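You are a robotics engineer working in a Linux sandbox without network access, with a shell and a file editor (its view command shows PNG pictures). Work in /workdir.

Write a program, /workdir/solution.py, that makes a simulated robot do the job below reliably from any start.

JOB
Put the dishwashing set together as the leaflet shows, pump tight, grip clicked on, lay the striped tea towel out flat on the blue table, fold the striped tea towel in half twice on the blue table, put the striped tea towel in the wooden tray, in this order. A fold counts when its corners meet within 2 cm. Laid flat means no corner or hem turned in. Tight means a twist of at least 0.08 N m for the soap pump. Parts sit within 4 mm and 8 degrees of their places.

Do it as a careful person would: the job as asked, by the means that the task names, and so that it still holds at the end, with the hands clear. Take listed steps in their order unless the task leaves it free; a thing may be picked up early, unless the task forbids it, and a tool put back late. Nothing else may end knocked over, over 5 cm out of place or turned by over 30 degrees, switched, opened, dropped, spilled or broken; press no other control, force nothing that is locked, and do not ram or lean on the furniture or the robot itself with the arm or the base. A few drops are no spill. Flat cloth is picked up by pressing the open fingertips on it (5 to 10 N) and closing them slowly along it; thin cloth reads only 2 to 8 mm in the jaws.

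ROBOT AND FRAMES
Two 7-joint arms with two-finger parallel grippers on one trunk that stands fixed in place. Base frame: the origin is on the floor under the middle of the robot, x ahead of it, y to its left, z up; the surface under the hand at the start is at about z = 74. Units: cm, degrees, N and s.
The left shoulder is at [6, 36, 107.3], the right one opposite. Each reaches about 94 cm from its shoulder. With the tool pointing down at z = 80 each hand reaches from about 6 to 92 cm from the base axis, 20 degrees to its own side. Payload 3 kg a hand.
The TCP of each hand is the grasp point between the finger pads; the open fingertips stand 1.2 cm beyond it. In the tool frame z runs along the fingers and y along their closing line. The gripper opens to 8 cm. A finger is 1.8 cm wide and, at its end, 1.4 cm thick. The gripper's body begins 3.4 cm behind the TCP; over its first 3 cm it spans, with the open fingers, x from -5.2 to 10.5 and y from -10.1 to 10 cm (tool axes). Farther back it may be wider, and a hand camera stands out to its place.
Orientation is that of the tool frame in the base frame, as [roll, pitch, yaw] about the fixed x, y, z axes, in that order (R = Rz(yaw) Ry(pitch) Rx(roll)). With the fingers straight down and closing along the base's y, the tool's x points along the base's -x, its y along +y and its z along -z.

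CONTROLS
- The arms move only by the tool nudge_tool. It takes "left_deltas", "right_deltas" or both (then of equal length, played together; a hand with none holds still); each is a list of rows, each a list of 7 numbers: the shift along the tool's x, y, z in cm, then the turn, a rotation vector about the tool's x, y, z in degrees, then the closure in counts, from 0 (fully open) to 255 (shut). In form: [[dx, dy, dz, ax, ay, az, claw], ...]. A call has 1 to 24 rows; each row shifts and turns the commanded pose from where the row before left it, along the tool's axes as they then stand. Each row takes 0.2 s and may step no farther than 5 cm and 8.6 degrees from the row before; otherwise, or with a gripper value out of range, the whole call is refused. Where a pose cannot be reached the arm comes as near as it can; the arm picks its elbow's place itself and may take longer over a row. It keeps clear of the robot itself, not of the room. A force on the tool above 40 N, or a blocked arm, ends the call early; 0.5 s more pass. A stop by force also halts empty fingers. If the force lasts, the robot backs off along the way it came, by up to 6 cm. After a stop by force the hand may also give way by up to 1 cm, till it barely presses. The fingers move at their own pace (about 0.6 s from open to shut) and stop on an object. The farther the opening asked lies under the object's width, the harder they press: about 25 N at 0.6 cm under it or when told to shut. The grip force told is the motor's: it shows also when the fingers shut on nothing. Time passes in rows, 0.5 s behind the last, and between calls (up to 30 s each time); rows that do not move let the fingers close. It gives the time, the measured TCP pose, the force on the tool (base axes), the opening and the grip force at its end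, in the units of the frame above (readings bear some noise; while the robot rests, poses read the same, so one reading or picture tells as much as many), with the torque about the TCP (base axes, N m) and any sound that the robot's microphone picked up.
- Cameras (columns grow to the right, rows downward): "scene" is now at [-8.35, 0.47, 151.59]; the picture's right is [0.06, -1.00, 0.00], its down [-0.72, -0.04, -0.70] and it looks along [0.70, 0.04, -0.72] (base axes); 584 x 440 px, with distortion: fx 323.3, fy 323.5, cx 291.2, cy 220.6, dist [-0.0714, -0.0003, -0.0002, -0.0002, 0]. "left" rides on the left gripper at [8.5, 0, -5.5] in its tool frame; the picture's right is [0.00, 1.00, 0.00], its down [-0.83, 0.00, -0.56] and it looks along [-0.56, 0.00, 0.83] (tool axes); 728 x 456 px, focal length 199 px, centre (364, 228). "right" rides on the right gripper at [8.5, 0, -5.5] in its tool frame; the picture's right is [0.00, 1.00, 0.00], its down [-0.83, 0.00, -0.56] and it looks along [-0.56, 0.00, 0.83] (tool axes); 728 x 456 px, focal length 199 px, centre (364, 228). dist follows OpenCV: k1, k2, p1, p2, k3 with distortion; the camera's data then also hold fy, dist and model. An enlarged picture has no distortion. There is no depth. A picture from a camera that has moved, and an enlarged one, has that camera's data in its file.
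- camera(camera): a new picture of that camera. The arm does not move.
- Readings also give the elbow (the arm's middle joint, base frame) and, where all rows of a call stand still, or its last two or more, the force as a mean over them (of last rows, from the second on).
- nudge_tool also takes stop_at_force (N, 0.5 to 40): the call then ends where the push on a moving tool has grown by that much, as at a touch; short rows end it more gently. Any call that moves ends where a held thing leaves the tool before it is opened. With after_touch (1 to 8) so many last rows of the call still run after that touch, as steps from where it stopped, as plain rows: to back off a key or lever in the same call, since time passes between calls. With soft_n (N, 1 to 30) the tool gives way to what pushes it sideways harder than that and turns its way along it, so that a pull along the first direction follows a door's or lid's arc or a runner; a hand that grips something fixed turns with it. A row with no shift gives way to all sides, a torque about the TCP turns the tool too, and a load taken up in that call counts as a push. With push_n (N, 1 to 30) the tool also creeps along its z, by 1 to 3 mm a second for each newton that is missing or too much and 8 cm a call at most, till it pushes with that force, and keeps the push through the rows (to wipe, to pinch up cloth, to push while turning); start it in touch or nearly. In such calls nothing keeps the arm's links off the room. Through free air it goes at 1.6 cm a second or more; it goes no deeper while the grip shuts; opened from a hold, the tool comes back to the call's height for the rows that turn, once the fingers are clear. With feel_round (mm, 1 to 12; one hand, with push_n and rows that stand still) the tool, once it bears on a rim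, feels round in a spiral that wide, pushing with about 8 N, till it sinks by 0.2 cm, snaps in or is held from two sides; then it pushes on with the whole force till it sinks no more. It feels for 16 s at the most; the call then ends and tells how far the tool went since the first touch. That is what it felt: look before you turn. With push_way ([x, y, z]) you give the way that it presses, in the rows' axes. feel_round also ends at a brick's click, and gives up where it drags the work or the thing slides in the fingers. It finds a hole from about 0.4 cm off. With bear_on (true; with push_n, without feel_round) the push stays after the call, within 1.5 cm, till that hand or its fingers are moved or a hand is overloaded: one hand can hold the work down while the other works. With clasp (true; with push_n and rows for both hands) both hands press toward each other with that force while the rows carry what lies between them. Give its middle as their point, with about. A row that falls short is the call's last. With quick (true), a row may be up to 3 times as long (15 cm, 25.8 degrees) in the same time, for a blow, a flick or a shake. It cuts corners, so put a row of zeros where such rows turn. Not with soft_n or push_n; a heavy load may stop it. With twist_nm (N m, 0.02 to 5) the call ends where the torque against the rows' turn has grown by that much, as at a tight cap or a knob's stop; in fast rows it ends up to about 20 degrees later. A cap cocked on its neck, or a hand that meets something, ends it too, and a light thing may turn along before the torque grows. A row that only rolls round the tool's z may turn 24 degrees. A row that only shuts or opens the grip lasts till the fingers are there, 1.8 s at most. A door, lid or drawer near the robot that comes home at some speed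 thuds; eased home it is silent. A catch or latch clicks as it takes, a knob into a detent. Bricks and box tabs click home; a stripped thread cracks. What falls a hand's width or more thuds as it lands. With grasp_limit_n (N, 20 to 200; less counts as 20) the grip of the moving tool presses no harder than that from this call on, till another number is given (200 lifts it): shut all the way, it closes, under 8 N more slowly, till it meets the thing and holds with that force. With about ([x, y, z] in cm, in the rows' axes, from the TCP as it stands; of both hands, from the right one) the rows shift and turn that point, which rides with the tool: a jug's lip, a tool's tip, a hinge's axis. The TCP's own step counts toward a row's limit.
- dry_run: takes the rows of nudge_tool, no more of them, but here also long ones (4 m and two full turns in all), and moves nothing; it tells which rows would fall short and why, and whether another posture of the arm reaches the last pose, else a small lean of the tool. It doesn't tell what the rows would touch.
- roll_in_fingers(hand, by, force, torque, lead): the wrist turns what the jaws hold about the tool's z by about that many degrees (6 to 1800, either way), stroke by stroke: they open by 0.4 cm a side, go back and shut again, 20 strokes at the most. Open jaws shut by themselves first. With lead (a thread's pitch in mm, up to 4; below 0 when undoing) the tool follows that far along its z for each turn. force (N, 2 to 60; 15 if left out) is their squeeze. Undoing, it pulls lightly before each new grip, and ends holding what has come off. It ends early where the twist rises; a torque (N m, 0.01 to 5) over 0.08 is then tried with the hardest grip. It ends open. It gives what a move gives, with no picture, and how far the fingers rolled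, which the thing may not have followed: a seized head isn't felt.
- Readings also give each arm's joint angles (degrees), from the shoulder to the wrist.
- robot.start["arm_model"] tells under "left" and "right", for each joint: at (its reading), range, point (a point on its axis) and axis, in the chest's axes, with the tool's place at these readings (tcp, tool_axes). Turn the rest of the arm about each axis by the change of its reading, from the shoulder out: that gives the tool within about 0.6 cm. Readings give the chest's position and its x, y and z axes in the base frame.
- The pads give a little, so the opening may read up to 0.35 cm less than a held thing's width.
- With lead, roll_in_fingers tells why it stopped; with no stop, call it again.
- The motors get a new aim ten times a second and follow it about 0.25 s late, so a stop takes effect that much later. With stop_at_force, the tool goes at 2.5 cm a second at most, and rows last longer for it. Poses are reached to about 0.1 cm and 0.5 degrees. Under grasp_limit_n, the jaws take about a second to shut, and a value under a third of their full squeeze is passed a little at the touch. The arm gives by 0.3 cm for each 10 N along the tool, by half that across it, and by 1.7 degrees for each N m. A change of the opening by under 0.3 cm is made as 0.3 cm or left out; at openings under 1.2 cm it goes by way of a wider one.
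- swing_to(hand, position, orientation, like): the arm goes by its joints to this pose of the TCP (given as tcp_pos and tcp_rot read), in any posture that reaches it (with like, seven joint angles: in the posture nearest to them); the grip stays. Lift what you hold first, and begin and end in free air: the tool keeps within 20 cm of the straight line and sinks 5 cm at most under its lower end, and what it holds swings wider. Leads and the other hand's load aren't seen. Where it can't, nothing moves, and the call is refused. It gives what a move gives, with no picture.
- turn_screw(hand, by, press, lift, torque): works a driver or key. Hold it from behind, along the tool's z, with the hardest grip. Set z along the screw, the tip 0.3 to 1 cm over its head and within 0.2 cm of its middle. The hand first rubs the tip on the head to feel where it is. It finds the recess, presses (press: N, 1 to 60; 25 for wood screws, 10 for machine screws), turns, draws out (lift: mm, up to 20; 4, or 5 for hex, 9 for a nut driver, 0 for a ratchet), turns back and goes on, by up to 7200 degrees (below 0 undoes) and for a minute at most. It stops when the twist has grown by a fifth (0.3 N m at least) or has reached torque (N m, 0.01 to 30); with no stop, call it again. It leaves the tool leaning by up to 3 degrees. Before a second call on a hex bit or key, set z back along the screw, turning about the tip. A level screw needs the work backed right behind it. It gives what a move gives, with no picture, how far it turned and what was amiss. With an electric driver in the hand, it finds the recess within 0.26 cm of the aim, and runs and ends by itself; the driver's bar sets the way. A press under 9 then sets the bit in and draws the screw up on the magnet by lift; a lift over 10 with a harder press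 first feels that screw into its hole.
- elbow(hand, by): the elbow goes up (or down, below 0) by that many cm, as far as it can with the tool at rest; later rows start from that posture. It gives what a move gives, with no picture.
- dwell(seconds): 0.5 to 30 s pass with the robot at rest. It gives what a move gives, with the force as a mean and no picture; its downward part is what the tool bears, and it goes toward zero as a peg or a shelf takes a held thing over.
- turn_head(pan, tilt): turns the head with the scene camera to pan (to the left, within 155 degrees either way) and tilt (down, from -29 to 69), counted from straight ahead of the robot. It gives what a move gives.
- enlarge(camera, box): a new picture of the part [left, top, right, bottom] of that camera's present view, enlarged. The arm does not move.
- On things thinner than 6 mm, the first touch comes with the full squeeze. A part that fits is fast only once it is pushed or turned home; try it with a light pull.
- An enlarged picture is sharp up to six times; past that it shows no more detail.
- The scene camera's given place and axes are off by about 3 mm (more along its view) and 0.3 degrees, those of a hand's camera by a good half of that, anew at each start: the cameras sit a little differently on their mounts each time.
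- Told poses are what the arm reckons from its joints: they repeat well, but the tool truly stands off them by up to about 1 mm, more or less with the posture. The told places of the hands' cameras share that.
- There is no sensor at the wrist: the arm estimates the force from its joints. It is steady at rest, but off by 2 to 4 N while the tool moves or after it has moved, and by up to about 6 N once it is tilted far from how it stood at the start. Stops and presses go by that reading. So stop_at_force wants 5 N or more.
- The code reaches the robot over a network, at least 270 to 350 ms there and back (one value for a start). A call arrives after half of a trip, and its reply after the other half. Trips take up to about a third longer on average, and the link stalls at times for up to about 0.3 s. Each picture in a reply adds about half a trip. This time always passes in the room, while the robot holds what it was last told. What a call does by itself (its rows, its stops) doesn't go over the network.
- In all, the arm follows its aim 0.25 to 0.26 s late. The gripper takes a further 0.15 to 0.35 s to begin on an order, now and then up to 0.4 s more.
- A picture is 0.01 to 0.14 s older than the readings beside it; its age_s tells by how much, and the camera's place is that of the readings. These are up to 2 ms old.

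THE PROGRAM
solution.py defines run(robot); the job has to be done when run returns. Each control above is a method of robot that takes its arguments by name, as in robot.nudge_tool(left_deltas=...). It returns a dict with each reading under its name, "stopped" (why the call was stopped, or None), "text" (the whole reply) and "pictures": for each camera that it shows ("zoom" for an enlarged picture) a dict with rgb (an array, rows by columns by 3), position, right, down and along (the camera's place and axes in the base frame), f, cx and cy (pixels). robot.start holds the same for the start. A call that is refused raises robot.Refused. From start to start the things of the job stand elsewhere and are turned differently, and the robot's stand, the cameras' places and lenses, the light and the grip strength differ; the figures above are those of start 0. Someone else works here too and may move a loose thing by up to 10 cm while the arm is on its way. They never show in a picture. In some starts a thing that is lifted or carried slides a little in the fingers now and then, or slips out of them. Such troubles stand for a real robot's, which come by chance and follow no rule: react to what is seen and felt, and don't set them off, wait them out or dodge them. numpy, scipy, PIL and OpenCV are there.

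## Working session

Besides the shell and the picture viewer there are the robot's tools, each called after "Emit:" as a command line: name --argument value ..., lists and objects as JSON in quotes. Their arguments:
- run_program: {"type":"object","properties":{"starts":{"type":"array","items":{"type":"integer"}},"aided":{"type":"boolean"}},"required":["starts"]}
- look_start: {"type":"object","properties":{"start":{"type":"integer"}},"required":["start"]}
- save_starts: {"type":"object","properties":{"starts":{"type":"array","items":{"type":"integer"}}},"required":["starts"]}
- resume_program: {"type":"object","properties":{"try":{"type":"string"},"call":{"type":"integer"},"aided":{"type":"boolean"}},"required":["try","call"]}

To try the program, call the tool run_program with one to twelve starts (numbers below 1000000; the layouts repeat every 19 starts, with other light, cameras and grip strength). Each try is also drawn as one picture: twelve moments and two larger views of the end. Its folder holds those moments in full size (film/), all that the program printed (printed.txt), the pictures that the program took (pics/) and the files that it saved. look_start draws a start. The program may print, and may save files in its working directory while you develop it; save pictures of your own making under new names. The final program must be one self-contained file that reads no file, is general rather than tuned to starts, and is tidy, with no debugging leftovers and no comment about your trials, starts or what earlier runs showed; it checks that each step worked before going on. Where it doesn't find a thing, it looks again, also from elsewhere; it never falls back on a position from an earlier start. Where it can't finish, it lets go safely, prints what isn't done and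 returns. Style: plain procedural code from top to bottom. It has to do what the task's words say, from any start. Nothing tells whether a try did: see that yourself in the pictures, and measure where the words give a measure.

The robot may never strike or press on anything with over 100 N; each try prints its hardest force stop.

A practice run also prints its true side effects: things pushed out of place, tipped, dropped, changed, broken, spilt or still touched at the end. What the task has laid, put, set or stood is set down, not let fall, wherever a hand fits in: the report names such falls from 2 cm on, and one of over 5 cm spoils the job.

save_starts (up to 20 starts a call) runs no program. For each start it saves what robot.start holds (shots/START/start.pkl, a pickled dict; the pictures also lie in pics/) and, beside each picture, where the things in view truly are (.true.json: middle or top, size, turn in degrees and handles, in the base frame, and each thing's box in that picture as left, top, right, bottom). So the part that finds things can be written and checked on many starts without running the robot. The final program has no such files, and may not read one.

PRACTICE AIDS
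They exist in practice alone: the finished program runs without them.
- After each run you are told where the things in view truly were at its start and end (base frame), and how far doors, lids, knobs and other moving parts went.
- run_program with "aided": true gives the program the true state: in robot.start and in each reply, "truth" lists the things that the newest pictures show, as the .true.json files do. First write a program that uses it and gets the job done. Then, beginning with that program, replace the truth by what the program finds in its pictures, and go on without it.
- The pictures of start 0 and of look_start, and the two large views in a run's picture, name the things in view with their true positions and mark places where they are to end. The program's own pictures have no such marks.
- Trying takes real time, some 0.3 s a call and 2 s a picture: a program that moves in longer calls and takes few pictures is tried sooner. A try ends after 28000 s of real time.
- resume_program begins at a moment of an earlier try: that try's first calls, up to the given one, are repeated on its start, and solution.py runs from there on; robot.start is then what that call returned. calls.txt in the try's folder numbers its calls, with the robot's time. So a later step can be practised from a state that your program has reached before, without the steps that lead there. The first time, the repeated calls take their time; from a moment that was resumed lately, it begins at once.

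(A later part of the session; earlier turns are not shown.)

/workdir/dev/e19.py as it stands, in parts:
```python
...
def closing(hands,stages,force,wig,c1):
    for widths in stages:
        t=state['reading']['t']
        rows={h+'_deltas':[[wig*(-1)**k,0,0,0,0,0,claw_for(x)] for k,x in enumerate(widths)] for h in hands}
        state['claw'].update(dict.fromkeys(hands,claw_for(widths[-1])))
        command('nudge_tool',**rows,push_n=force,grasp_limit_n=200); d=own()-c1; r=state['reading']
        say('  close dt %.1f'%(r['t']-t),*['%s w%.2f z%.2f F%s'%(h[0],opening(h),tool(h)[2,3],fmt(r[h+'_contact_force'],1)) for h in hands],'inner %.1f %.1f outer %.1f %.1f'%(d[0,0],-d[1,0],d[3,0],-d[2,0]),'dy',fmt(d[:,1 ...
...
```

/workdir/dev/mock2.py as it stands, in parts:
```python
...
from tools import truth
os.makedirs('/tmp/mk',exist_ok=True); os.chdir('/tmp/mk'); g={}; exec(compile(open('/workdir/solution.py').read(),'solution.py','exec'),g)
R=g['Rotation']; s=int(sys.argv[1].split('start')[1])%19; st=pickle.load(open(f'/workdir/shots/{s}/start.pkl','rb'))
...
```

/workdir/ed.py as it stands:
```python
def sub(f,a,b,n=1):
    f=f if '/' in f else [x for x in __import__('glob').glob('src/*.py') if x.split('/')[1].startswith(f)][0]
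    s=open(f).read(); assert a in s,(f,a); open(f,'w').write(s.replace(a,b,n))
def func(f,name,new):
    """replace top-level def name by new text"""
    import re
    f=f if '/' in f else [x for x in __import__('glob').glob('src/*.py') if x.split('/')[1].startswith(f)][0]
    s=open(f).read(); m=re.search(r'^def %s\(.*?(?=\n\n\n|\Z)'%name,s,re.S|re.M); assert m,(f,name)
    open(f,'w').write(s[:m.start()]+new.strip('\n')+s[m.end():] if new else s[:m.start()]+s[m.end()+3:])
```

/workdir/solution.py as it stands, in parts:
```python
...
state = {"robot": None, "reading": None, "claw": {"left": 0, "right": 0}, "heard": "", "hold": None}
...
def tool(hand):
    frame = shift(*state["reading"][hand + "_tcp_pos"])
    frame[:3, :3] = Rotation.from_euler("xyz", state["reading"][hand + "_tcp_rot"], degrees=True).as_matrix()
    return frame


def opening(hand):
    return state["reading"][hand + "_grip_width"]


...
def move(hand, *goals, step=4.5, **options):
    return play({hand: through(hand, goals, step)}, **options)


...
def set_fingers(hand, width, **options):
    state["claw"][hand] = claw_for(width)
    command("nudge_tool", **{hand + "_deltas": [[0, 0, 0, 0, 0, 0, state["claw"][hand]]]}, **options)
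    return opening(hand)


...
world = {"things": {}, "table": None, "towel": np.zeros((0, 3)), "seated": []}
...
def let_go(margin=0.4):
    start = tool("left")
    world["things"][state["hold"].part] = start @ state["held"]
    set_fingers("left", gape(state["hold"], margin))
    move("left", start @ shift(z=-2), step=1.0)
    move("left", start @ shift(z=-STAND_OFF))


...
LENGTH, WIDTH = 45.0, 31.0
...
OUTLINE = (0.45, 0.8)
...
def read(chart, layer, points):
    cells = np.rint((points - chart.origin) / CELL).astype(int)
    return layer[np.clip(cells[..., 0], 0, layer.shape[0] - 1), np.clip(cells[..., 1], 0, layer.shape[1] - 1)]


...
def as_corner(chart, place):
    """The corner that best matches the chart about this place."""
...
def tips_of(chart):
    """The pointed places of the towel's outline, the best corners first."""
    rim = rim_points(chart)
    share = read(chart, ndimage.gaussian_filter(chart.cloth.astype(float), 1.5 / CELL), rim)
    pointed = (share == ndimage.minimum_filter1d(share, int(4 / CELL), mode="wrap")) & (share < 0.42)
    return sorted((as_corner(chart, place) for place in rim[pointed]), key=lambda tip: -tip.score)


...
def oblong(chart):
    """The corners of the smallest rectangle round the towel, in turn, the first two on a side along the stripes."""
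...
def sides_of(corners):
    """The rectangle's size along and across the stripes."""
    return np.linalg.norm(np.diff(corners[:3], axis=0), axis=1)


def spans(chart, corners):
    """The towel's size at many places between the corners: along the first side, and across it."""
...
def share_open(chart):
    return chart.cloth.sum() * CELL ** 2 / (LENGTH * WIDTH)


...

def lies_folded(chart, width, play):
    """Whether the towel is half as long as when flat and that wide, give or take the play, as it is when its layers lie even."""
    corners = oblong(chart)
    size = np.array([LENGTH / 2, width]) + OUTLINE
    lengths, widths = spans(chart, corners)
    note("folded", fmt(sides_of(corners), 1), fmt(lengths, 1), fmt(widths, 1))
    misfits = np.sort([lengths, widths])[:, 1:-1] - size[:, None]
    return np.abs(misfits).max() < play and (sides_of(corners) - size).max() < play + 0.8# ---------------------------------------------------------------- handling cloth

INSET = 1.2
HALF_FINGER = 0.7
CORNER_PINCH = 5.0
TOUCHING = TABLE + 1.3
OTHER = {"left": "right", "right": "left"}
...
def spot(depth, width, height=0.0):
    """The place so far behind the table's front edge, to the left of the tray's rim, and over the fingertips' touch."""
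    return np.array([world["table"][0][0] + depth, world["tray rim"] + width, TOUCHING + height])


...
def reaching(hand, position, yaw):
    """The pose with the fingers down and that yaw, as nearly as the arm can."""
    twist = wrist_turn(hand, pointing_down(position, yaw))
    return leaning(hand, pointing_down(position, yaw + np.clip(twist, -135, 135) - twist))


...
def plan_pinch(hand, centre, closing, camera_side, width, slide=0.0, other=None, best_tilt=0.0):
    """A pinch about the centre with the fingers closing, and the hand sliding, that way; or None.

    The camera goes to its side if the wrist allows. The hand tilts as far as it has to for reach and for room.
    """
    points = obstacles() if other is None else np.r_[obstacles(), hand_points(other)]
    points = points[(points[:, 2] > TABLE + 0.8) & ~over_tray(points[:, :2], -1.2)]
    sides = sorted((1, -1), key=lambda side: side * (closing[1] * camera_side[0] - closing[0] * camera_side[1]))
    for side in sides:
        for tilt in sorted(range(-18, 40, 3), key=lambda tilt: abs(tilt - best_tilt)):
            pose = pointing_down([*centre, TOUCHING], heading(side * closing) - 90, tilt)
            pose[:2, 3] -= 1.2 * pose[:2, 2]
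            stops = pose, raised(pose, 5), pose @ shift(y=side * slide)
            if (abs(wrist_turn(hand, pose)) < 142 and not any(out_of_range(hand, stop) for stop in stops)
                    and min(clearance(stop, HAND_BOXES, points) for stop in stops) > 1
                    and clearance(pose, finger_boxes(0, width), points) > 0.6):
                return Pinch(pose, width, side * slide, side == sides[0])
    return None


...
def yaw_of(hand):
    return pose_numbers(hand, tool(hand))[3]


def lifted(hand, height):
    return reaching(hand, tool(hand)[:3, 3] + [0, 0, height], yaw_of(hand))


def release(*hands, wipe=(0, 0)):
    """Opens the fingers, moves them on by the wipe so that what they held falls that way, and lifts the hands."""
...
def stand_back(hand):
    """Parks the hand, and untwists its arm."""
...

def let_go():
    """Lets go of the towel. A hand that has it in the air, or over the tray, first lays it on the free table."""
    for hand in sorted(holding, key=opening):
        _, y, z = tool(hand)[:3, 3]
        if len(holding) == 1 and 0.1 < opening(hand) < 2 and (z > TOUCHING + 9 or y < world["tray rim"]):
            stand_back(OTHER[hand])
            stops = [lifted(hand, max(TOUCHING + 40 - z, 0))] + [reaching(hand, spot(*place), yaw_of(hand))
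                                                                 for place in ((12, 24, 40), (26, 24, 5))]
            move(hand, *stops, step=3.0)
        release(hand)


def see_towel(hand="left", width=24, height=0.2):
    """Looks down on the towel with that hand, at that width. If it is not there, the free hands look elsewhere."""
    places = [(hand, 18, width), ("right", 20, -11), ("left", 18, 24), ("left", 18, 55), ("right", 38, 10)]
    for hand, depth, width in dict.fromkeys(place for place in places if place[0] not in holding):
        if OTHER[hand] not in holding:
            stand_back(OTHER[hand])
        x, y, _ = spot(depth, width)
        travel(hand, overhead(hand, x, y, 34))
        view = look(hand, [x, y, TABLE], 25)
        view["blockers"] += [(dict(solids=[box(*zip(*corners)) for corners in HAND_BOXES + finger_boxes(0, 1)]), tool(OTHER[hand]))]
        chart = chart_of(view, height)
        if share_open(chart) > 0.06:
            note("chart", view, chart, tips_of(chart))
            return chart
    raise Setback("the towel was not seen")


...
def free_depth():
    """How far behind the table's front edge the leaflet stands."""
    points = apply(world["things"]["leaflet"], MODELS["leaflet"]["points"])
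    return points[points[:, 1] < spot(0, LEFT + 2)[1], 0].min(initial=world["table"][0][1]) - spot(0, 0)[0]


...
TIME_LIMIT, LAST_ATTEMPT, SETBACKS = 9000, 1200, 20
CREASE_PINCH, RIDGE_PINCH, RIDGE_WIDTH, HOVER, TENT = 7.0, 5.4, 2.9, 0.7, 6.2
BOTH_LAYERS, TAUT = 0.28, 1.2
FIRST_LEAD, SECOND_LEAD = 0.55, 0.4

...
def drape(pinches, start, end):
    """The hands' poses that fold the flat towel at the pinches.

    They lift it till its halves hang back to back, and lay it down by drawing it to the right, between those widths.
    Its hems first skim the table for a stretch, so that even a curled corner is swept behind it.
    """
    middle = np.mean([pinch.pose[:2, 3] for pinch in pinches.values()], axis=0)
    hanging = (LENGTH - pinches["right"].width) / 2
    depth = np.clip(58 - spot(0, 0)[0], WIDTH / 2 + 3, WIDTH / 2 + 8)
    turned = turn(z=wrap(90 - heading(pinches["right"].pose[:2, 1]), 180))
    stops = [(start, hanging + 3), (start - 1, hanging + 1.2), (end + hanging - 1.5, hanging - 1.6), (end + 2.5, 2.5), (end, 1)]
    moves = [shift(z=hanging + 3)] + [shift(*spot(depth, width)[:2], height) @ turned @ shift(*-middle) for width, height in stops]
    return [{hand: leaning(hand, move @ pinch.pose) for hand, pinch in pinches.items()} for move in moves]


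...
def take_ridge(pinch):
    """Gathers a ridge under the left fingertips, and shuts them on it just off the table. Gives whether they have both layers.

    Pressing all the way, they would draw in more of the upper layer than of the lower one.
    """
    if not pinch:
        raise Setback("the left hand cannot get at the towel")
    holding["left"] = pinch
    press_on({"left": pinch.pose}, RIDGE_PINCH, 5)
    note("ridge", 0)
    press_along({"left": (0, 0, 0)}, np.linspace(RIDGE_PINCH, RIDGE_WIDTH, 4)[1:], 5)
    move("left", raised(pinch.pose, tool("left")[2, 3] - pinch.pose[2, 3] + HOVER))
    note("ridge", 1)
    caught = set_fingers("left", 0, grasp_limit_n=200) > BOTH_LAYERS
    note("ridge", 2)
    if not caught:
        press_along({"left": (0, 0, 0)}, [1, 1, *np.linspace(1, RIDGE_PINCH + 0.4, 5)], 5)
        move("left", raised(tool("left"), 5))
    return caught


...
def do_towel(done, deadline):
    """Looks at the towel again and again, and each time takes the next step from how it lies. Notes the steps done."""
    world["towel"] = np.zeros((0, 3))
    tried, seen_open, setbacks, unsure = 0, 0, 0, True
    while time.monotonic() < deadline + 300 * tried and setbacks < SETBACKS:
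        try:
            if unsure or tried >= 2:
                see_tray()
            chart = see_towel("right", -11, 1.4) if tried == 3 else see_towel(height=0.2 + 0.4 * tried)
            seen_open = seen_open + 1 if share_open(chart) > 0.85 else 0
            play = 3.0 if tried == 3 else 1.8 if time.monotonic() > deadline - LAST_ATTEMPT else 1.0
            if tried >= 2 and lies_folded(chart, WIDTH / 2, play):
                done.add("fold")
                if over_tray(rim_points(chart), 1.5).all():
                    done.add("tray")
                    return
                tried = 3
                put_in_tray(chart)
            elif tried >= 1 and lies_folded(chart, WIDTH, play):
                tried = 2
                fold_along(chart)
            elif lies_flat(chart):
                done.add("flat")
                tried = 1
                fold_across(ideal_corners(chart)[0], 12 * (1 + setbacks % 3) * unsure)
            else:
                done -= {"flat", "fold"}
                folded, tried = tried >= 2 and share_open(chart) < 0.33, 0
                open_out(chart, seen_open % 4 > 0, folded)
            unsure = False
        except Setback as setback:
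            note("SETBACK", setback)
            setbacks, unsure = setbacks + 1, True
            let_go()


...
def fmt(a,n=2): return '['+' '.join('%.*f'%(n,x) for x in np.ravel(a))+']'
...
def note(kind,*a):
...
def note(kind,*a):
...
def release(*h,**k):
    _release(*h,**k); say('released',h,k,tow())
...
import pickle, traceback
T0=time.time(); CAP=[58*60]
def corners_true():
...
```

```bash
cd /workdir
python - <<'E'
from ed import *
sub('k','0.55, 0.4','0.38, 0.4')
sub('k',"depth = np.clip(58 - spot(0, 0)[0], WIDTH / 2 + 3, WIDTH / 2 + 8)","depth = max(min(58 - spot(0, 0)[0], free_depth() - WIDTH / 2 - 2.5), WIDTH / 2 + 3)")
sub('k',"BOTH_LAYERS, TAUT = 0.28, 1.2","BOTH_LAYERS, BUNCHED, TAUT = 0.28, 0.95, 1.2")
sub('k','caught = set_fingers("left", 0, grasp_limit_n=200) > BOTH_LAYERS','caught = BOTH_LAYERS < set_fingers("left", 0, grasp_limit_n=200) < BUNCHED')
func('i','lies_folded','''def lies_folded(chart, width, under, over):
    """Whether the towel is half as long as when flat and that wide. Layers that lie uneven make it longer or wider than that.

    It may be smaller by under, and larger by over: one figure for its length, one for its width.
    """
    corners = oblong(chart)
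    size = np.array([LENGTH / 2, width]) + OUTLINE
    note("folded", fmt(sides_of(corners), 1), *[fmt(sizes, 1) for sizes in spans(chart, corners)])
    misfits = np.sort(spans(chart, corners))[:, 1:-1] - size[:, None]
    return misfits.min() > -under and (np.maximum(misfits.max(1), sides_of(corners) - size - 0.8) < over).all()
''')
sub('i',"""    return sorted((as_corner(chart, place) for place in rim[pointed]), key=lambda tip: -tip.score)""",
"""    off_table_edge = rim[:, 0] > chart.origin[0] + 1
    return sorted((as_corner(chart, place) for place in rim[pointed & off_table_edge]), key=lambda tip: -tip.score)""")
sub('j',"""    The camera goes to its side if the wrist allows. The hand tilts as far as it has to for reach and for room.
    \"\"\"
""","""    The camera goes to its side if the wrist allows. The hand tilts as far as it has to for reach and for room.
    \"\"\"
    if centre[0] - abs(closing[0]) * (width / 2 + 2 * HALF_FINGER) < spot(0, 0)[0]:
        return None
""")
func('j','let_go','''def let_go():
    """Lets go of the towel. If it is in the air, over the tray or over the table's edge, the last hand lays it on the free table."""
    def has_cloth(hand):
        return 0.1 < opening(hand) < 2

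    for hand in sorted(holding, key=has_cloth):
        _, y, z = tool(hand)[:3, 3]
        if len(holding) == 1 and has_cloth(hand) and (z > TOUCHING + 9 or y < world["tray rim"] or state["overhang"]):
            stand_back(OTHER[hand])
            stops = [lifted(hand, max(TOUCHING + 40 - z, 0))] + [reaching(hand, spot(*place), yaw_of(hand))
                                                                 for place in ((12, 24, 40), (26, 24, 5))]
            move(hand, *stops, step=3.0)
        release(hand)
''')
sub('j',"""            note("chart", view, chart, tips_of(chart))
""","""            note("chart", view, chart, tips_of(chart))
            state["overhang"] = chart.cloth[:4].any() and share_open(chart) < 0.85
""")
sub('k',"""            play = 3.0 if tried == 3 else 1.8 if time.monotonic() > deadline - LAST_ATTEMPT else 1.0
            if tried >= 2 and lies_folded(chart, WIDTH / 2, play):""","""            slack = 0.7 * (time.time() > deadline - LAST_ATTEMPT)
            if tried >= 2 and lies_folded(chart, WIDTH / 2, *(IN_TRAY if tried == 3 else TWICE_FOLDED), slack):""")
sub('k',"lies_folded(chart, WIDTH, play)","lies_folded(chart, WIDTH, *ONCE_FOLDED, slack)")
sub('k',"while time.monotonic() <","while time.time() <")
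sub('k',"tried >= 2 and share_open(chart) < 0.33, 0","tried in (1, 2) and share_open(chart) < 0.6 / tried, 0")
sub('l',"time.monotonic()","time.time()")
sub('k',"""FIRST_LEAD, SECOND_LEAD = 0.38, 0.4
""","""FIRST_LEAD, SECOND_LEAD = 0.38, 0.4

# By how much the folded towel's outline may be too small, too long and too wide.
ONCE_FOLDED, TWICE_FOLDED, IN_TRAY = (1.1, 0.7, 0.9), (1.6, 1.0, 0.6), (4.0, 1.1, 1.1)
""")
func('i','lies_folded','''def lies_folded(chart, width, play):
    """Whether the towel is half as long as when flat and that wide. Layers that lie uneven make it longer or wider.

    The play is by how much it may be too small, too long and too wide.
    """
    corners = oblong(chart)
    size = np.array([LENGTH / 2, width]) + OUTLINE
    note("folded", fmt(sides_of(corners), 1), *[fmt(sizes, 1) for sizes in spans(chart, corners)])
    misfits = np.sort(spans(chart, corners))[:, 1:-1] - size[:, None]
    return (np.r_[-misfits.min(), np.maximum(misfits.max(1), sides_of(corners) - size - 0.8)] < play).all()
''')
sub('k',"*(IN_TRAY if tried == 3 else TWICE_FOLDED), slack)","np.add(IN_TRAY if tried == 3 else TWICE_FOLDED, slack))")
sub('k',"*ONCE_FOLDED, slack)","np.add(ONCE_FOLDED, slack))")
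E
cat > final.py <<'E'
import ast,glob,re
s='\n\n\n'.join(open(f).read().strip('\n') for f in sorted(glob.glob('/workdir/src/[a-l]_*.py')))+'\n'
L=s.split('\n'); kill=set()
for n in ast.walk(ast.parse(s)):
    if isinstance(n,ast.Expr) and isinstance(n.value,ast.Call) and getattr(n.value.func,'id','')=='note': kill|=set(range(n.lineno-1,n.end_lineno))
    if isinstance(n,ast.FunctionDef) and n.name=='note': kill|=set(range(n.lineno-1,n.end_lineno))
s=re.sub(r'\n{4,}','\n\n\n','\n'.join(l for i,l in enumerate(L) if i not in kill))
T=ast.parse(s); open('/workdir/solution.py','w').write(s)
used=[n.id for n in ast.walk(T) if isinstance(n,ast.Name) and isinstance(n.ctx,ast.Load)]
for n in T.body:
    names=[n.name] if isinstance(n,ast.FunctionDef) else [a.asname or a.name for a in n.names] if isinstance(n,(ast.Import,ast.ImportFrom)) else [m.id for m in ast.walk(n) if isinstance(m,ast.Name) and isinstance(m.ctx,ast.Store)]
    for a in names:
        if a not in used and a!='run': print('unused',a)
for f in ast.walk(T):
    if isinstance(f,ast.FunctionDef):
        ld={n.id for n in ast.walk(f) if isinstance(n,ast.Name) and isinstance(n.ctx,ast.Load)}
        for a in {n.id for n in ast.walk(f) if isinstance(n,ast.Name) and isinstance(n.ctx,ast.Store)}|{a.arg for a in f.args.args}:
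            if a not in ld and a!='_': print('unused local',f.name,a)
import builtins
defined={n.id for n in ast.walk(T) if isinstance(n,ast.Name) and isinstance(n.ctx,ast.Store)}|{n.name for n in ast.walk(T) if isinstance(n,(ast.FunctionDef,ast.ClassDef,ast.ExceptHandler))}|{a.arg for a in ast.walk(T) if isinstance(a,ast.arg)}|{a.asname or a.name for a in ast.walk(T) if isinstance(a,ast.alias)}|set(dir(builtins))
print('undefined',set(used)-defined); print(len(s.split('\n')),'lines; longest',max(map(len,s.split('\n'))))
E
python final.py; nproc; python - <<'E'
import glob,os,re
for r in ('040','044','050','056','060','062','064','065','066','067','069'):
    D=glob.glob(f'/workdir/runs/{r}_start*'); o=[]
    for d in D[:3]:
        try:
            F=glob.glob(d+'/*.jpg'); t=[os.path.getmtime(f) for f in F]; L=open(d+'/calls.txt').read().strip().split('\n')
            o.append((round(max(t)-min(t)) if t else None,L[-1][:30]))
        except Exception as e: o.append(str(e)[:20])
    print(r,len(D),o)
E
```

```text
2
040 1 [(0, '446 922.2 s enlarge')]
044 1 [(154, '445 927.6 s enlarge')]
050 1 [(430, '472 993.7 s enlarge')]
056 1 [(533, '478 998.5 s enlarge')]
060 1 [(43, '439 913.0 s nudge_tool')]
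062 1 [(None, '453 929.2 s enlarge')]
064 1 [(46, '446 921.0 s enlarge')]
065 1 [(41, '446 920.0 s enlarge')]
066 12 [(1487, '421 930.1 s nudge_tool'), (706, '646 1567.3 s nudge_tool'), (None, '168 366.8 s nudge_tool')]
067 12 [(3026, '622 1408.5 s nudge_tool'), (2898, '698 1542.6 s nudge_tool'), (2933, '691 1527.8 s nudge_tool')]
069 12 [(3098, '396 984.9 s nudge_tool'), (2945, '410 1005.6 s nudge_tool'), (3136, '458 1177.5 s nudge_tool')]Traceback (most recent call last):
  File "/workdir/final.py", line 8, in <module>
    T=ast.parse(s); open('/workdir/solution.py','w').write(s)
    return compile(source, filename, mode, flags,
                   _feature_version=feature_version, optimize=optimize)
  File "<unknown>", line 1389
    raise Setback(f"the {hold.part} could not be put in its place")
IndentationError: expected an indented block after 'except' statement on line 1388
```

```bash
cd /workdir && n=$(grep -n "seeing the towel" solution.py | cut -d: -f1); head -n 690 solution.py
```

```text
import re
import time
from collections import namedtuple
from itertools import combinations

import cv2
import numpy as np
from scipy import ndimage
from scipy.spatial import cKDTree
from scipy.spatial.transform import Rotation

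TABLE = 74.0
RANDOM = np.random.default_rng(0)


# ---------------------------------------------------------------- frames (4 x 4, cm and degrees)

def shift(x=0.0, y=0.0, z=0.0):
    frame = np.eye(4)
    frame[:3, 3] = x, y, z
    return frame


def turn(x=0.0, y=0.0, z=0.0):
    """The frame turned by a rotation vector."""
    frame = np.eye(4)
    frame[:3, :3] = Rotation.from_rotvec([x, y, z], degrees=True).as_matrix()
    return frame


def inverse(frame):
    return np.linalg.inv(frame)


def apply(frame, points):
    return np.asarray(points, float) @ frame[:3, :3].T + frame[:3, 3]


def unit(vectors):
    return vectors / (np.linalg.norm(vectors, axis=-1, keepdims=True) + 1e-9)


def wrap(angle, period=360.0):
    return (angle + period / 2) % period - period / 2


def heading(vector):
    return np.degrees(np.arctan2(vector[1], vector[0]))


def rotation_vector(frame):
    return Rotation.from_matrix(frame[:3, :3]).as_rotvec(degrees=True)


def pointing_down(position, yaw=0.0, tilt=0.0, side=0.0):
    """A tool pose. At yaw 0 the camera is on the robot's side; a tilt above 0 raises the camera."""
    return shift(*position) @ turn(z=yaw) @ turn(y=180) @ turn(y=tilt) @ turn(x=side)


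# ---------------------------------------------------------------- shapes

RING_ANGLES = np.radians(np.concatenate([90 * k + np.linspace(0, 90, 9) for k in range(4)]))
RING_CORNERS = np.repeat([[1, 1], [-1, 1], [-1, -1], [1, -1]], 9, axis=0)


def ring(z, half_x, half_y, radius):
    """The points round a level rectangle with rounded corners."""
    flat = RING_CORNERS * [half_x - radius, half_y - radius] + radius * np.c_[np.cos(RING_ANGLES), np.sin(RING_ANGLES)]
    return np.c_[flat, np.full(len(flat), z)]


def solid(sections, place=np.eye(4)):
    """A body through cross-sections of rising z, each (z, radius) or (z, half x, half y, corner radius)."""
    sections = np.array([(z, *size) if len(size) == 3 else (z, *size * 3) for z, *size in sections], float)
    capped = [(sections[0, 0], 0, 0, 0), *sections, (sections[-1, 0], 0, 0, 0)]
    rings = np.array([ring(*section) for section in capped])
    angles = RING_ANGLES + wrap(np.roll(RING_ANGLES, -1) - RING_ANGLES, 2 * np.pi) / 2
    outward = np.c_[np.cos(angles), np.sin(angles), 0 * angles]
    middles = (rings + np.roll(rings, -1, 1)) / 2
    rise = np.diff(middles, axis=0)
    normals = unit(outward * rise[..., 2:] - [0, 0, 1] * (rise * outward).sum(-1, keepdims=True))
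    return dict(sections=sections, inward=inverse(place), rings=apply(place, rings),
                normals=normals @ place[:3, :3].T, middles=apply(place, (middles[1:] + middles[:-1]) / 2))


def box(x, y, z, radius=0.02):
    half = (x[1] - x[0]) / 2, (y[1] - y[0]) / 2, radius
    return solid([(z[0], *half), (z[1], *half)], shift(np.mean(x), np.mean(y)))


def distance(solids, points):
    """About how far the points lie outside the solids (below 0: inside)."""
    nearest = np.full(points.shape[:-1], np.inf)
    for body in solids:
        x, y, z = np.moveaxis(apply(body["inward"], points), -1, 0)
        heights = body["sections"][:, 0]
        half_x, half_y, radius = (np.interp(z, heights, body["sections"][:, k]) for k in (1, 2, 3))
        dx, dy = np.abs(x) - half_x + radius, np.abs(y) - half_y + radius
        flat = np.hypot(np.maximum(dx, 0), np.maximum(dy, 0)) + np.minimum(np.maximum(dx, dy), 0) - radius
        dz = np.maximum(heights[0] - z, z - heights[-1])
        outside = np.hypot(np.maximum(flat, 0), np.maximum(dz, 0))
        nearest = np.minimum(nearest, outside + np.minimum(np.maximum(flat, dz), 0))
    return nearest


def along_segments(starts, ends, spacing):
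    """Evenly spaced points on line segments, and the segments' directions there."""
    lengths = np.linalg.norm(ends - starts, axis=1)
    total = np.cumsum(lengths)
    marks = np.arange(spacing / 2, total[-1], spacing)
    index = np.searchsorted(total, marks)
    ways = unit(ends - starts)[index]
    return ends[index] - ways * (total[index] - marks)[:, None], ways


def surface(solids, spacing):
    """Points all over the solids."""
    points = []
    for body in solids:
        for lower, upper in zip(body["rings"], body["rings"][1:]):
            for share in np.linspace(0, 1, int(np.linalg.norm(upper - lower, axis=1).max() / spacing) + 2):
                loop = lower + share * (upper - lower)
                points += [loop[::9], along_segments(loop, np.roll(loop, -1, 0), spacing)[0]]
    points = np.concatenate(points)
    return points[np.unique(np.round(points / spacing * 1.5), axis=0, return_index=True)[1]]


def model(solids, lines=(), spacing=0.5):
    """A thing's shape, from its foot up. Lines are rims that show on its faces."""
    return dict(solids=solids, lines=list(lines), points=surface(solids, spacing))


BOTTLE_WELL, CUP_WELL, SQUARE_WELL, WELL_FLOOR = -7.7, -1.3, 6.4, 1.0
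PAD = model([solid([(0, 3.0, 1.05, 0.1), (0.2, 3.2, 1.25, 0.3), (4.8, 3.2, 1.25, 0.3), (5, 3.0, 1.05, 0.1)])])
MODELS = {
    "organizer": model([solid([(0, 11, 4.2, 1.2), (3, 11, 4.2, 1.2)])],
                       [ring(3, 2.6, 2.6, 2.6) + [BOTTLE_WELL, 0, 0], ring(3, 2.8, 2.8, 2.8) + [CUP_WELL, 0, 0],
                        ring(3, 3.65, 3.35, 0.02) + [SQUARE_WELL, 0, 0]]),
    "insert": model([box((-3.5, 3.5), (-3.2, 3.2), (0, 0.4)), box((-3.0, 3.0), (-0.15, 0.15), (0.4, 4.6))]),
    "pink pad": PAD,
    "blue pad": PAD,
    "bottle": model([solid([(0, 2.2), (0.2, 2.4), (7.0, 2.4), (7.6, 2.25), (8.2, 1.85)]),
                     solid([(8.2, 1.3), (10.2, 1.3)])], [ring(10.2, 1.15, 1.15, 1.15)]),
    "pump": model([solid([(-7, 0.14), (-6.75, 0.23), (0, 0.23)]), solid([(0, 1.8), (2.1, 1.8)]),
                   solid([(2.1, 0.75), (2.7, 0.75)]), solid([(2.7, 0.4), (4.0, 0.4)]), solid([(4.0, 1.1), (5, 1.1)]),
                   box((-0.38, 0.38), (1.0, 3.6), (4.3, 4.9), 0.1)]),
    "cup": model([solid([(0, 2.35), (0.25, 2.6), (2.9, 2.6)])], [ring(2.9, 2.35, 2.35, 2.35)]),
    "cake": model([solid([(0, 1.9), (0.2, 2.1), (1.2, 2.1)])]),
    "brush head": model([solid([(0, 1.95), (0.2, 2.1), (2.4, 1.75)]), solid([(2.4, 2.0), (3.6, 2.0)]),
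                         solid([(3.6, 0.45), (4.35, 0.45), (4.6, 0.25)])]),
    "brush grip": model([solid([(0, 1.2), (1.3, 1.2), (2.15, 1.8), (3.1, 1.8), (3.3, 1.65), (3.55, 1.2), (3.7, 0.5)])]),
    "stand": model([box((-3.4, 3.4), (-3.6, 3.6), (0, 0.8), 0.4), box((-3.4, 3.4), (-2.1, 2.1), (7.6, 8.5), 0.4),
                    box((-3.1, -2.2), (-1.8, 1.8), (0.8, 7.6)), box((2.2, 3.1), (-1.8, 1.8), (0.8, 7.6))],
                   [ring(8.5, 0.8, 0.8, 0.8)]),
    "tray": model([solid([(0, 14.5, 11, 1.2), (2.2, 14.5, 11, 1.2)])], spacing=1.0),
    "leaflet": model([solid([(0, 0.15, 21, 0.02), (29.7, 0.15, 21, 0.02)], turn(y=27))], spacing=1.0),
    "table": model([box((-30, 30), (-60, 60), (-2.0, 0))], spacing=2.0),
}


def hand_model(width):
    """What the hand's own camera sees of the hand, in the tool frame."""
    fingers = [box((-half, half), sorted([side * width / 2 - side * 0.1, side * (width / 2 + thickness)]), (back, front))
               for side in (-1, 1) for back, front, half, thickness in ((-0.7, 1.25, 1.0, 1.6), (-3.4, -0.7, 1.2, 2.6))]
    return model(fingers + [box((-1.9, 1.9), (-10, 10), (-5, -3.3))], spacing=2.0)


# The mean and the spread of each thing's shades, counted from the table's.
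COLOURS = {
    "table": ((-0.05, 0.0, 0.0), (0.3, 0.025, 0.03)),
    "organizer": ((-0.15, 0.015, -0.15), (0.4, 0.03, 0.05)),
    "insert": ((-0.15, 0.115, -0.12), (0.7, 0.03, 0.035)),
    "pink pad": ((-0.3, 0.52, -0.21), (0.4, 0.11, 0.06)),
    "blue pad": ((-0.5, -0.3, 0.38), (0.4, 0.12, 0.11)),
    "bottle": ((-0.95, 0.43, -0.45), (0.4, 0.16, 0.25)),
    "pump": ((-1.2, 0.09, -0.09), (0.35, 0.06, 0.07)),
    "cup": ((-0.1, 0.135, -0.17), (0.35, 0.035, 0.04)),
    "cake": ((0.05, 0.07, -0.41), (0.35, 0.04, 0.07)),
    "brush head": ((-0.35, 0.3, -0.54), (0.35, 0.08, 0.1)),
    "brush grip": ((-0.75, 0.33, -0.38), (0.3, 0.08, 0.1)),
    "stand": ((-0.4, 0.33, -0.55), (0.45, 0.07, 0.09)),
    "yellow": ((-0.35, 0.37, -1.25), (0.35, 0.06, 0.2)),
    "tray": ((-0.7, 0.37, -0.44), (0.3, 0.07, 0.09)),
}

# The ways in which each thing stands or lies: a rotation, and the headings that look different.
UPRIGHT = np.eye(4)
ROUND, HALF_TURN, FULL_TURN = [0], range(0, 180, 15), range(0, 360, 15)
RESTS = {
    "organizer": [(UPRIGHT, range(0, 360, 6))],
    "insert": [(UPRIGHT, HALF_TURN)],
    "pink pad": [(UPRIGHT, HALF_TURN)],
    "blue pad": [(UPRIGHT, HALF_TURN)],
    "bottle": [(UPRIGHT, ROUND)],
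    "pump": [(turn(y=102.3) @ turn(z=roll), FULL_TURN) for roll in (-13.5, 193.5)],
    "cup": [(UPRIGHT, ROUND)],
    "cake": [(UPRIGHT, ROUND)],
    "brush head": [(UPRIGHT, ROUND)],
    "brush grip": [(UPRIGHT, ROUND)],
    "stand": [(UPRIGHT, HALF_TURN)],
    "tray": [(UPRIGHT, range(0, 180, 6))],
}
FALLEN_OVER = {"insert": turn(x=54), "pink pad": turn(x=90), "blue pad": turn(x=90), "bottle": turn(y=90),
               "cup": turn(y=90), "brush head": turn(y=91.7), "brush grip": turn(y=82)}


# ---------------------------------------------------------------- fitting shapes to pictures

def project(view, points):
    offset = np.asarray(points, float) - view["position"]
    depth = np.maximum(offset @ view["along"], 0.1)
    return np.stack([view["cx"] + view["f"] * (offset @ view["right"]) / depth,
                     view["cy"] + view["f"] * (offset @ view["down"]) / depth], -1)


def inside(view, pixels, margin=2):
    height, width = view["rgb"].shape[:2]
    return ((pixels >= margin) & (pixels < [width - margin, height - margin])).all(-1)


def sample(image, pixels, border=cv2.BORDER_REPLICATE):
    """The image at a 2-d array of pixel places."""
    return cv2.remap(image, (pixels - 0.5).astype(np.float32), None, cv2.INTER_LINEAR, borderMode=border)


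def shades(rgb):
    """Logarithmic brightness, red against green, and blue against both."""
    red, green, blue = np.moveaxis(np.log(cv2.GaussianBlur(rgb.astype(np.float32), (0, 0), 1.0) + 12), -1, 0)
    return np.dstack([(red + green + blue) / 3, red - green, blue - (red + green) / 2])


def unhidden(view, points, bodies):
    """Which of the points the camera sees past the bodies, each (model, frame)."""
    steps = np.r_[0.25:3:0.15, 3:15:0.4]
    rays = points[:, None] + unit(view["position"] - points)[:, None] * steps[:, None]
    seen = inside(view, project(view, points))
    for shape, frame in bodies:
        local = apply(inverse(frame), rays)
        near = ((local > shape["points"].min(0) - 0.1) & (local < shape["points"].max(0) + 0.1)).all(-1)
        hit = np.zeros(near.shape, bool)
        hit[near] = distance(shape["solids"], local[near]) < -0.03
        seen &= ~hit.any(1)
    return seen


def outline(view, shape, frame, others=()):
    """Points on the edges that a thing shows to the camera, and the edges' directions."""
    eye = apply(inverse(frame), view["position"])
    starts = list(shape["lines"])
    ends = [np.roll(line, -1, 0) for line in shape["lines"]]
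    for body in shape["solids"]:
        rings, normals = body["rings"], body["normals"]
        front = ((eye - body["middles"]) * normals).sum(-1) > 0
        sharp = (normals[1:] * normals[:-1]).sum(-1) < 0.5
        around = (front[1:] != front[:-1]) | (sharp & front[1:])
        upward = front != np.roll(front, 1, 1)
        starts += [rings[1:-1][around], rings[:-1][upward]]
        ends += [np.roll(rings, -1, 1)[1:-1][around], rings[1:][upward]]
    spacing = np.ptp(shape["points"], axis=0).max() / 35
    points, ways = along_segments(np.concatenate(starts), np.concatenate(ends), spacing)
    points, ways = apply(frame, points), ways @ frame[:3, :3].T
    seen = unhidden(view, points, [(shape, frame), *others])
    return points[seen], ways[seen]


def edge_profiles(view, points, ways, reach):
    """How edge-like the picture is across each outline point, within reach (cm) to either side."""
    pixels = project(view, points)
    tangent = unit(project(view, points + 0.01 * ways) - pixels)
    normal = tangent[:, ::-1] * [1, -1]
    scale = view["f"] / np.median((points - view["position"]) @ view["along"])
    step = max(0.5, reach * scale / 40)
    offsets = np.arange(-40, 41) * step
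    strip = sum(sample(view["shades"], pixels[:, None] + normal[:, None] * offsets[:, None] + tangent[:, None] * side)
                for side in (-2, 0, 2)) / 3
    slope = ndimage.gaussian_filter1d(strip, 1.0, axis=1, order=1) / step
    strength = np.linalg.norm(slope * [1.0, 2.0, 2.0], axis=-1)
    strongest = ndimage.maximum_filter1d(strength, int(max(0.2 * scale, 6) / step) | 1, axis=1)
    return strength / (strongest + 0.012), normal / step


def moved(frame, ways, amounts):
    """The frame after shifts along, and turns about, axes through its origin: each way is 6 numbers."""
    step = np.asarray(amounts) @ np.asarray(ways, float)
    return shift(*frame[:3, 3] + step[:3]) @ turn(*step[3:]) @ shift(*-frame[:3, 3]) @ frame


def fit(views, shape, frame, ways, others=(), spreads=(1.0, 0.4, 0.15)):
    """Moves the frame by about the ways till the outline lies on edges. Gives it, and the share that does."""
    quality = 0.0
    for spread in spreads:
        tables, slopes = [], []
        for view in views:
            points, directions = outline(view, shape, frame, [*others, *view["blockers"]])
            if len(points) < 8:
                continue
            motions = np.array([apply(moved(frame, [way], [0.01]) @ inverse(frame), points) for way in ways])
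            reach = 250 * spread * np.linalg.norm(motions - points, axis=-1).max()
            table, normal = edge_profiles(view, points, directions, reach)
            tables.append(table)
            slopes.append(100 * ((project(view, motions) - project(view, points)) * normal).sum(-1))
        if not tables:
            return frame, 0.0
        table, slope = np.concatenate(tables), np.concatenate(slopes, axis=1)
        rows = np.arange(len(table))
        best, sigma = np.zeros(len(ways)), np.full(len(ways), spread)
        for blur in (2.5, 2.0, 1.5, 1.0, 0.7, 0.5, 0.5):
            trials = best + sigma * RANDOM.standard_normal((400, len(ways)))
            trials[0] = best
            smooth = ndimage.gaussian_filter1d(table, blur, axis=1)
            score = smooth[rows, np.clip(np.rint(trials @ slope) + 40, 0, 80).astype(int)].mean(1)
            elite = trials[np.argsort(0.002 * (trials ** 2).sum(1) / spread ** 2 - score)[:16]]
            best, sigma = elite[:6].mean(0), elite.std(0) + 0.02 * spread
        frame = moved(frame, ways, best)
        quality = table[rows, np.clip(np.rint(best @ slope) + 40, 0, 80).astype(int)].mean()
    return frame, quality


# ---------------------------------------------------------------- finding things in pictures
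< truncated lines 320-384 >
...0, 1]))
    shown = []
    for view in views:
        line, one, other = sample(view["shades"], project(view, points + np.array([0 * across, across, -across])[:, None]))
        contrast = np.minimum(*(np.linalg.norm((line - side) * [1, 2, 2], axis=1) for side in (one, other)))
        pale = (contrast > 0.06) & (line[:, 0] > -0.6) & (np.abs(line[:, 1:] - [0.13, -0.15]) < 0.15).all(1)
        shown += list(pale[unhidden(view, points, [(collar, frame), *others, *view["blockers"]])])
    return min(1.5 * (sum(shown) + 2) / (len(shown) + 3), 1)


def on_table(name, rotation):
    """The thing turned so, lying on the table at the base frame's origin."""
    points = apply(rotation, MODELS[name]["points"])
    return shift(z=TABLE - points[:, 2].min()) @ rotation


def table_ways(yaws):
    """The ways in which a thing's place on the table may differ from a guess."""
    slides = [[0.6, 0, 0, 0, 0, 0], [0, 0.6, 0, 0, 0, 0]]
    return slides if yaws is ROUND else slides + [[0, 0, 0, 0, 0, 0.4 * yaws.step]]


def resting_ways(name, frame):
    """The same for a thing at the frame. The pump may also have rolled."""
    upright_and_round = RESTS[name][0][1] is ROUND and frame[2, 2] > 0.9
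    ways = table_ways(ROUND if upright_and_round else range(0, 360, 6) if name in ("organizer", "tray") else FULL_TURN)
    return ways + [[0, 0, 0, *8 * frame[:3, 2]]] if name == "pump" and frame[2, 2] < 0.9 else ways


def likely_places(views, name, rest, yaws, area, others):
    """The few places in the area where the thing's colour shows best."""
    size = np.ptp(MODELS[name]["points"], axis=0).max()
    grid = floor_grid(*area, np.clip(size / 10, 0.7, 1.5)).reshape(-1, 3) * [1, 1, 0]
    points = coloured_points(name, 30 + int(2 * size))
    maps = []
    for view in views:
        chances = np.minimum(likeness(view, name), np.where(silhouette(view, others + view["blockers"]), 0.3, 1))
        window = int(3 * size * view["f"] / (view["position"][2] - TABLE))
        maps.append((chances * (1 - ndimage.uniform_filter(chances, window))).astype(np.float32))
    frames = [turn(z=yaw) @ on_table(name, rest) for yaw in yaws]
    scores = np.zeros((len(frames), len(grid)))
    for scored, frame in zip(scores, frames):
        shown = np.zeros(len(grid))
        for view, chances in zip(views, maps):
            pixels = project(view, grid[:, None] + apply(frame, points))
            scored += sample(chances, pixels, cv2.BORDER_CONSTANT).mean(1)
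            shown += inside(view, pixels, 0).mean(1)
        scored /= np.maximum(shown, 0.8) + 0.1
    places, floor = [], max(0.15, 0.55 * scores.max())
    while scores.max() > floor and len(places) < min(6 + len(yaws), 30):
        which, where = np.unravel_index(scores.argmax(), scores.shape)
        places.append(shift(*grid[where]) @ frames[which])
        alike = np.abs(wrap(np.subtract(yaws, yaws[which]))) < 25
        scores[np.ix_(alike, np.linalg.norm(grid - grid[where], axis=1) < max(2.5, size / 4))] = 0
    return places


def judge(views, name, frame, ways, others, spreads=(1.0, 0.4, 0.15)):
    """Fits the thing from a guess. Gives how well edges and colour agree (0 to 1), and its frame."""
    frame, quality = fit(views, MODELS[name], frame, ways, others, spreads)
    if name == "pump" and frame[2, 2] < 0.9:
        quality *= 0.4 + 0.6 * tube_share(views, frame, others)
    return quality * colour_share(views, name, frame, others), frame


def overlaps(name, frame, others):
    """Whether the thing would reach into one of the other bodies."""
    points = apply(frame, MODELS[name]["points"])
    return any((distance(shape["solids"], apply(inverse(place), points)) < -0.25).mean() > 0.02 for shape, place in others)


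def search(views, name, rests, area, others):
    """The best match for the thing in the area, ((x from, to), (y from, to)), as judge gives it."""
    matches = [(*judge(views, name, place, table_ways(yaws), others, (1.6, 0.7)), yaws)
               for rest, yaws in rests for place in likely_places(views, name, rest, yaws, area, others)]
    matches = [match for match in matches if not overlaps(name, match[1], others)]
    if not matches:
        return 0.0, None
    _, frame, yaws = max(matches, key=lambda match: match[0])
    best = judge(views, name, frame, table_ways(yaws), others)
    sizes = np.ptp(MODELS[name]["points"], axis=0)
    length = frame[:3, :3] @ np.where(sizes == sizes.max(), sizes, 0) * [1, 1, 0]
    for _ in range(2):
        if yaws is ROUND:
            guesses = [shift(x, y) @ best[1] for x, y in ((1.3, 0), (-1.3, 0), (0, 1.3), (0, -1.3))]
        else:
            guesses = [moved(best[1], [[*length, 0, 0, 0], [0, 0, 0, 0, 0, 1]], [along, yaw])
                       for along in (-0.1, 0, 0.1) for yaw in (0, 90, 180)]
        best = max([best] + [judge(views, name, guess, table_ways(yaws), others, (1.4, 0.5, 0.2)) for guess in guesses],
                   key=lambda match: match[0])
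    return best


def table_area(view):
    """Where the blue table's top is: (front, back), (right, left)."""
    grid = floor_grid((10, 130), (-110, 120), 0.5)
    blue = sample(likeness(view, "table"), project(view, grid), cv2.BORDER_CONSTANT) > 0.25
    cover = ndimage.uniform_filter(blue.astype(float), (122, 240), mode="constant")
    guess = shift(*grid[np.unravel_index(cover.argmax(), cover.shape)] + [0.5, 0, 0])
    x, y = fit([view], MODELS["table"], guess, table_ways(ROUND))[0][:2, 3]
    return (x - 30, x + 30), (y - 60, y + 60)


def find_leaflet(view, area):
    """The leaflet's foot is where a stretch of its width hides the table, with blue before and beside it."""
    (_, back), (right, left) = area
    board = np.array([[0.51 * z, y, z] for y in np.arange(-25.5, 26) for z in (-2, -1, 1, 2, 4, 6)])
    signs = np.where((np.abs(board[:, 1]) < 21) & (board[:, 2] > 0), -1, 1)
    grid = floor_grid((back - 35, back - 10), (right + 20, left - 20), 0.5).reshape(-1, 3)
    blue = sample(likeness(view, "table"), project(view, grid[:, None] + board))
    return fit([view], MODELS["leaflet"], shift(*grid[(blue @ signs).argmax()]), table_ways(range(0, 360, 6)))[0]


# ---------------------------------------------------------------- moving the arms

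SHOULDERS = {"left": np.array([6.0, 36.0]), "right": np.array([6.0, -36.0])}
SHOULDER_HEIGHT = 107.3
EASY_YAW = {"left": -45.0, "right": 45.0}
state = {"robot": None, "reading": None, "claw": {"left": 0, "right": 0}, "heard": "", "hold": None}


class Setback(Exception):
    """A step did not work as it should."""


def command(name, **arguments):
    try:
        reply = getattr(state["robot"], name)(**arguments)
    except state["robot"].Refused as refusal:
        raise Setback(f"a move was refused: {refusal}") from None
    if "left_tcp_pos" in reply:
        state["reading"] = reply
        state["heard"] += "".join(line for line in reply["text"].splitlines() if line.startswith("heard"))
    return reply


def tool(hand):
    frame = shift(*state["reading"][hand + "_tcp_pos"])
    frame[:3, :3] = Rotation.from_euler("xyz", state["reading"][hand + "_tcp_rot"], degrees=True).as_matrix()
    return frame


def opening(hand):
    return state["reading"][hand + "_grip_width"]


def raised(frame, height):
    return shift(z=height) @ frame


def wrist_turn(hand, frame):
    """How far the pose's yaw lies from the middle of the wrist's range."""
    return wrap(heading(frame[:3, 1]) - 90 - heading(frame[:2, 3] - SHOULDERS[hand]) - EASY_YAW[hand])


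def arm_stretch(hand, frame):
    """How far the wrist is from the shoulder at this pose. The arm manages about 21 to 71 cm."""
    x, y, z = apply(inverse(frame), [*SHOULDERS[hand], SHOULDER_HEIGHT])
    return np.hypot(np.hypot(x, y) - 8.8, z + 20.7)


def pose_numbers(hand, frame):
    """The position, yaw, tilt and side tilt of a pose, with the yaw counted within the wrist's range."""
    yaw, tilt, side = Rotation.from_matrix((frame @ turn(y=180))[:3, :3]).as_euler("ZYX", degrees=True)
    middle = heading(frame[:2, 3] - SHOULDERS[hand]) + EASY_YAW[hand]
    return np.r_[frame[:3, 3], middle + wrap(yaw - middle), tilt, -side]


def between(hand, start, goal, step=4.5, count=None):
    """Evenly spaced poses after start, up to goal."""
    first, last = pose_numbers(hand, start), pose_numbers(hand, goal)
    change = last - first
    count = count or int(max(np.linalg.norm(change[:3]) / step, np.abs(change[3:]).sum() / 8)) + 1
    return [pointing_down(numbers[:3], *numbers[3:]) for numbers in np.linspace(first, last, count + 1)[1:]]


def through(hand, goals, step=4.5):
    """Poses from the present one through all the goals."""
    stops = [tool(hand), *goals]
    return [pose for start, goal in zip(stops, stops[1:]) for pose in between(hand, start, goal, step)]


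def rows_for(hand, poses):
    steps = [inverse(start) @ goal for start, goal in zip([tool(hand), *poses], poses)]
    return [[*map(float, step[:3, 3]), *map(float, rotation_vector(step)), state["claw"][hand]] for step in steps]


def play(paths, **options):
    """Sends each hand along its poses. Gives why it stopped early, or None."""
    for first in range(0, len(next(iter(paths.values()))), 24):
        rows = {hand + "_deltas": rows_for(hand, poses[first:first + 24]) for hand, poses in paths.items()}
        for row, *_ in rows.values():
            row[:6] = (row[:6] / np.max([1, np.linalg.norm(row[:3]) / 4.9, np.linalg.norm(row[3:6]) / 8.5])).tolist()
        stopped = command("nudge_tool", **rows, **options)["stopped"]
        if stopped:
            return stopped
    return None


def move(hand, *goals, step=4.5, **options):
    return play({hand: through(hand, goals, step)}, **options)


def claw_for(width):
    return int(round(np.clip(255 * (1 - width / 8), 0, 255)))


def set_fingers(hand, width, **options):
    state["claw"][hand] = claw_for(width)
    command("nudge_tool", **{hand + "_deltas": [[0, 0, 0, 0, 0, 0, state["claw"][hand]]]}, **options)
    return opening(hand)


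def trial_shortfall(stops):
    """By how much the hands would miss their way if they went through the stops together."""
    paths = {hand: [tool(hand)] for hand in stops[0]}
    for goals in stops:
        for hand, goal in goals.items():
            paths[hand] += between(hand, paths[hand][-1], goal, count=24 // len(stops))
    reply = state["robot"].dry_run(**{hand + "_deltas": rows_for(hand, poses[1:]) for hand, poses in paths.items()})["text"]
    note("trial", reply.replace("\n", " | ")[:300])
    return sum(map(float, re.findall(r"short by ([\d.]+) cm", reply)))


# ---------------------------------------------------------------- keeping clear of things

# Boxes in the tool frame, each (lowest corner, highest corner).
HAND_BOXES = [((-1.7, -10.2, -5.0), (1.7, 10.2, -3.4)), ((-2.4, -10.2, -8.0), (2.4, 10.2, -5.0)),
              ((-3.2, -10.2, -11.5), (3.2, 10.2, -8.0)), ((-5.2, -1.7, -8.9), (0.0, 1.7, -4.3)),
              ((7.2, -1.5, -8.7), (11.0, 1.5, -4.5)), ((0.0, -1.5, -11.5), (9.0, 1.5, -6.4)),
              ((-4.6, -4.6, -16.0), (4.6, 4.6, -11.5)), ((-6.0, -6.0, -27.0), (6.0, 6.0, -16.0))]
FINGER_STEPS = [(-0.3, 1.2, 1.5), (-1.8, -0.3, 2.0), (-3.4, -1.8, 2.6)]
CORNERS = np.array([[x, y, z] for x in (0, 1) for y in (0, 1) for z in (0, 1)])
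world = {"things": {}, "table": None, "towel": np.zeros((0, 3)), "seated": []}


def finger_boxes(narrowest, widest):
    """The room that the fingers take up between two openings."""
    return [((-0.9, min(inner, outer), back), (0.9, max(inner, outer), front))
            for back, front, thickness in FINGER_STEPS
            for inner, outer in np.outer([-1, 1], [narrowest / 2, widest / 2 + thickness])]


def obstacles(*but):
    things = [apply(frame, MODELS[name]["points"]) for name, frame in world["things"].items() if name not in but]
    return np.concatenate([world["towel"], *things])


def clearance(pose, boxes, points):
    """The least gap between the boxes at this tool pose and the points, up to 3 cm."""
    low, high = np.moveaxis(np.array(boxes, float), 1, 0)
    local = apply(inverse(pose), points)
    local = local[((local > low.min(0) - 3) & (local < high.max(0) + 3)).all(1)]
    beyond = np.maximum(low[:, None] - local, local - high[:, None])
    return (np.linalg.norm(np.maximum(beyond, 0), axis=-1) + np.minimum(beyond.max(-1), 0)).min(initial=3.0)


def height_over_table(pose, boxes):
    low, high = np.moveaxis(np.array(boxes, float), 1, 0)
    return apply(pose, low[:, None] + CORNERS * (high - low)[:, None])[..., 2].min() - TABLE


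def room_at(pose, fingers, points, own=np.zeros((0, 3))):
    """The least gap round the hand at a pose and on its way in. Only the fingers may touch the own points."""
    gaps = [height_over_table(pose, HAND_BOXES), height_over_table(pose, fingers) + 0.8,
            clearance(pose, HAND_BOXES, own) + 0.8]
    for back in (0, 2.5, 5, 7.5):
        if min(gaps) > 0:
            gaps.append(clearance(pose @ shift(z=-back), HAND_BOXES + fingers, points))
    return min(gaps)


def way_over(hand, start, goal, boxes, points):
    """Stops from start to goal that lead up, across and down, no higher and no farther round than is needed to pass the points."""
    best = None
    sideways = np.cross([0, 0, 1], unit(goal[:3, 3] - start[:3, 3]))
    for detour in (0, 9, -9, 18, -18):
        for height in min(start[2, 3], goal[2, 3]) + np.arange(0, 24, 2.0):
            up, down = (raised(pose, max(height - pose[2, 3], 0)) for pose in (start, goal))
            middle = shift(*detour * sideways) @ between(hand, up, down, count=2)[0]
            gap = min(min(clearance(pose, boxes, points), height_over_table(pose, boxes), arm_stretch(hand, pose) - 20.5)
                      for pose in between(hand, up, middle, 2.0) + between(hand, middle, down, 2.0))
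            if best is None or gap > best[0] + 0.2:
                best = gap, [up, middle, down, goal]
            if gap > 1.5:
                break
        if best[0] > 1:
            break
    note("way", best[0], detour)
    return best[1]


def travel(hand, goal, load=(), but=()):
    """Takes the hand, and the load's boxes, over everything to the goal."""
    boxes = HAND_BOXES + finger_boxes(opening(hand), max(opening(hand), 8 - state["claw"][hand] * 8 / 255)) + list(load)
    stopped = move(hand, *way_over(hand, tool(hand), goal, boxes, obstacles(*but)))
    if stopped:
        raise Setback(f"the {hand} hand was stopped on its way: {stopped}")
    if np.linalg.norm(tool(hand)[:3, 3] - goal[:3, 3]) > 1.5:
        raise Setback(f"the {hand} hand fell short")


def towel_heap(view):
    """Points over the crumpled towel, for the hands to keep clear of."""
    grid = floor_grid(*world["table"], 1.0)
    yellow = sample(likeness(view, "yellow"), project(view, grid + [0, 0, 2]), cv2.BORDER_CONSTANT) > 0.5
    labels, count = ndimage.label(ndimage.binary_dilation(yellow, iterations=2))
```

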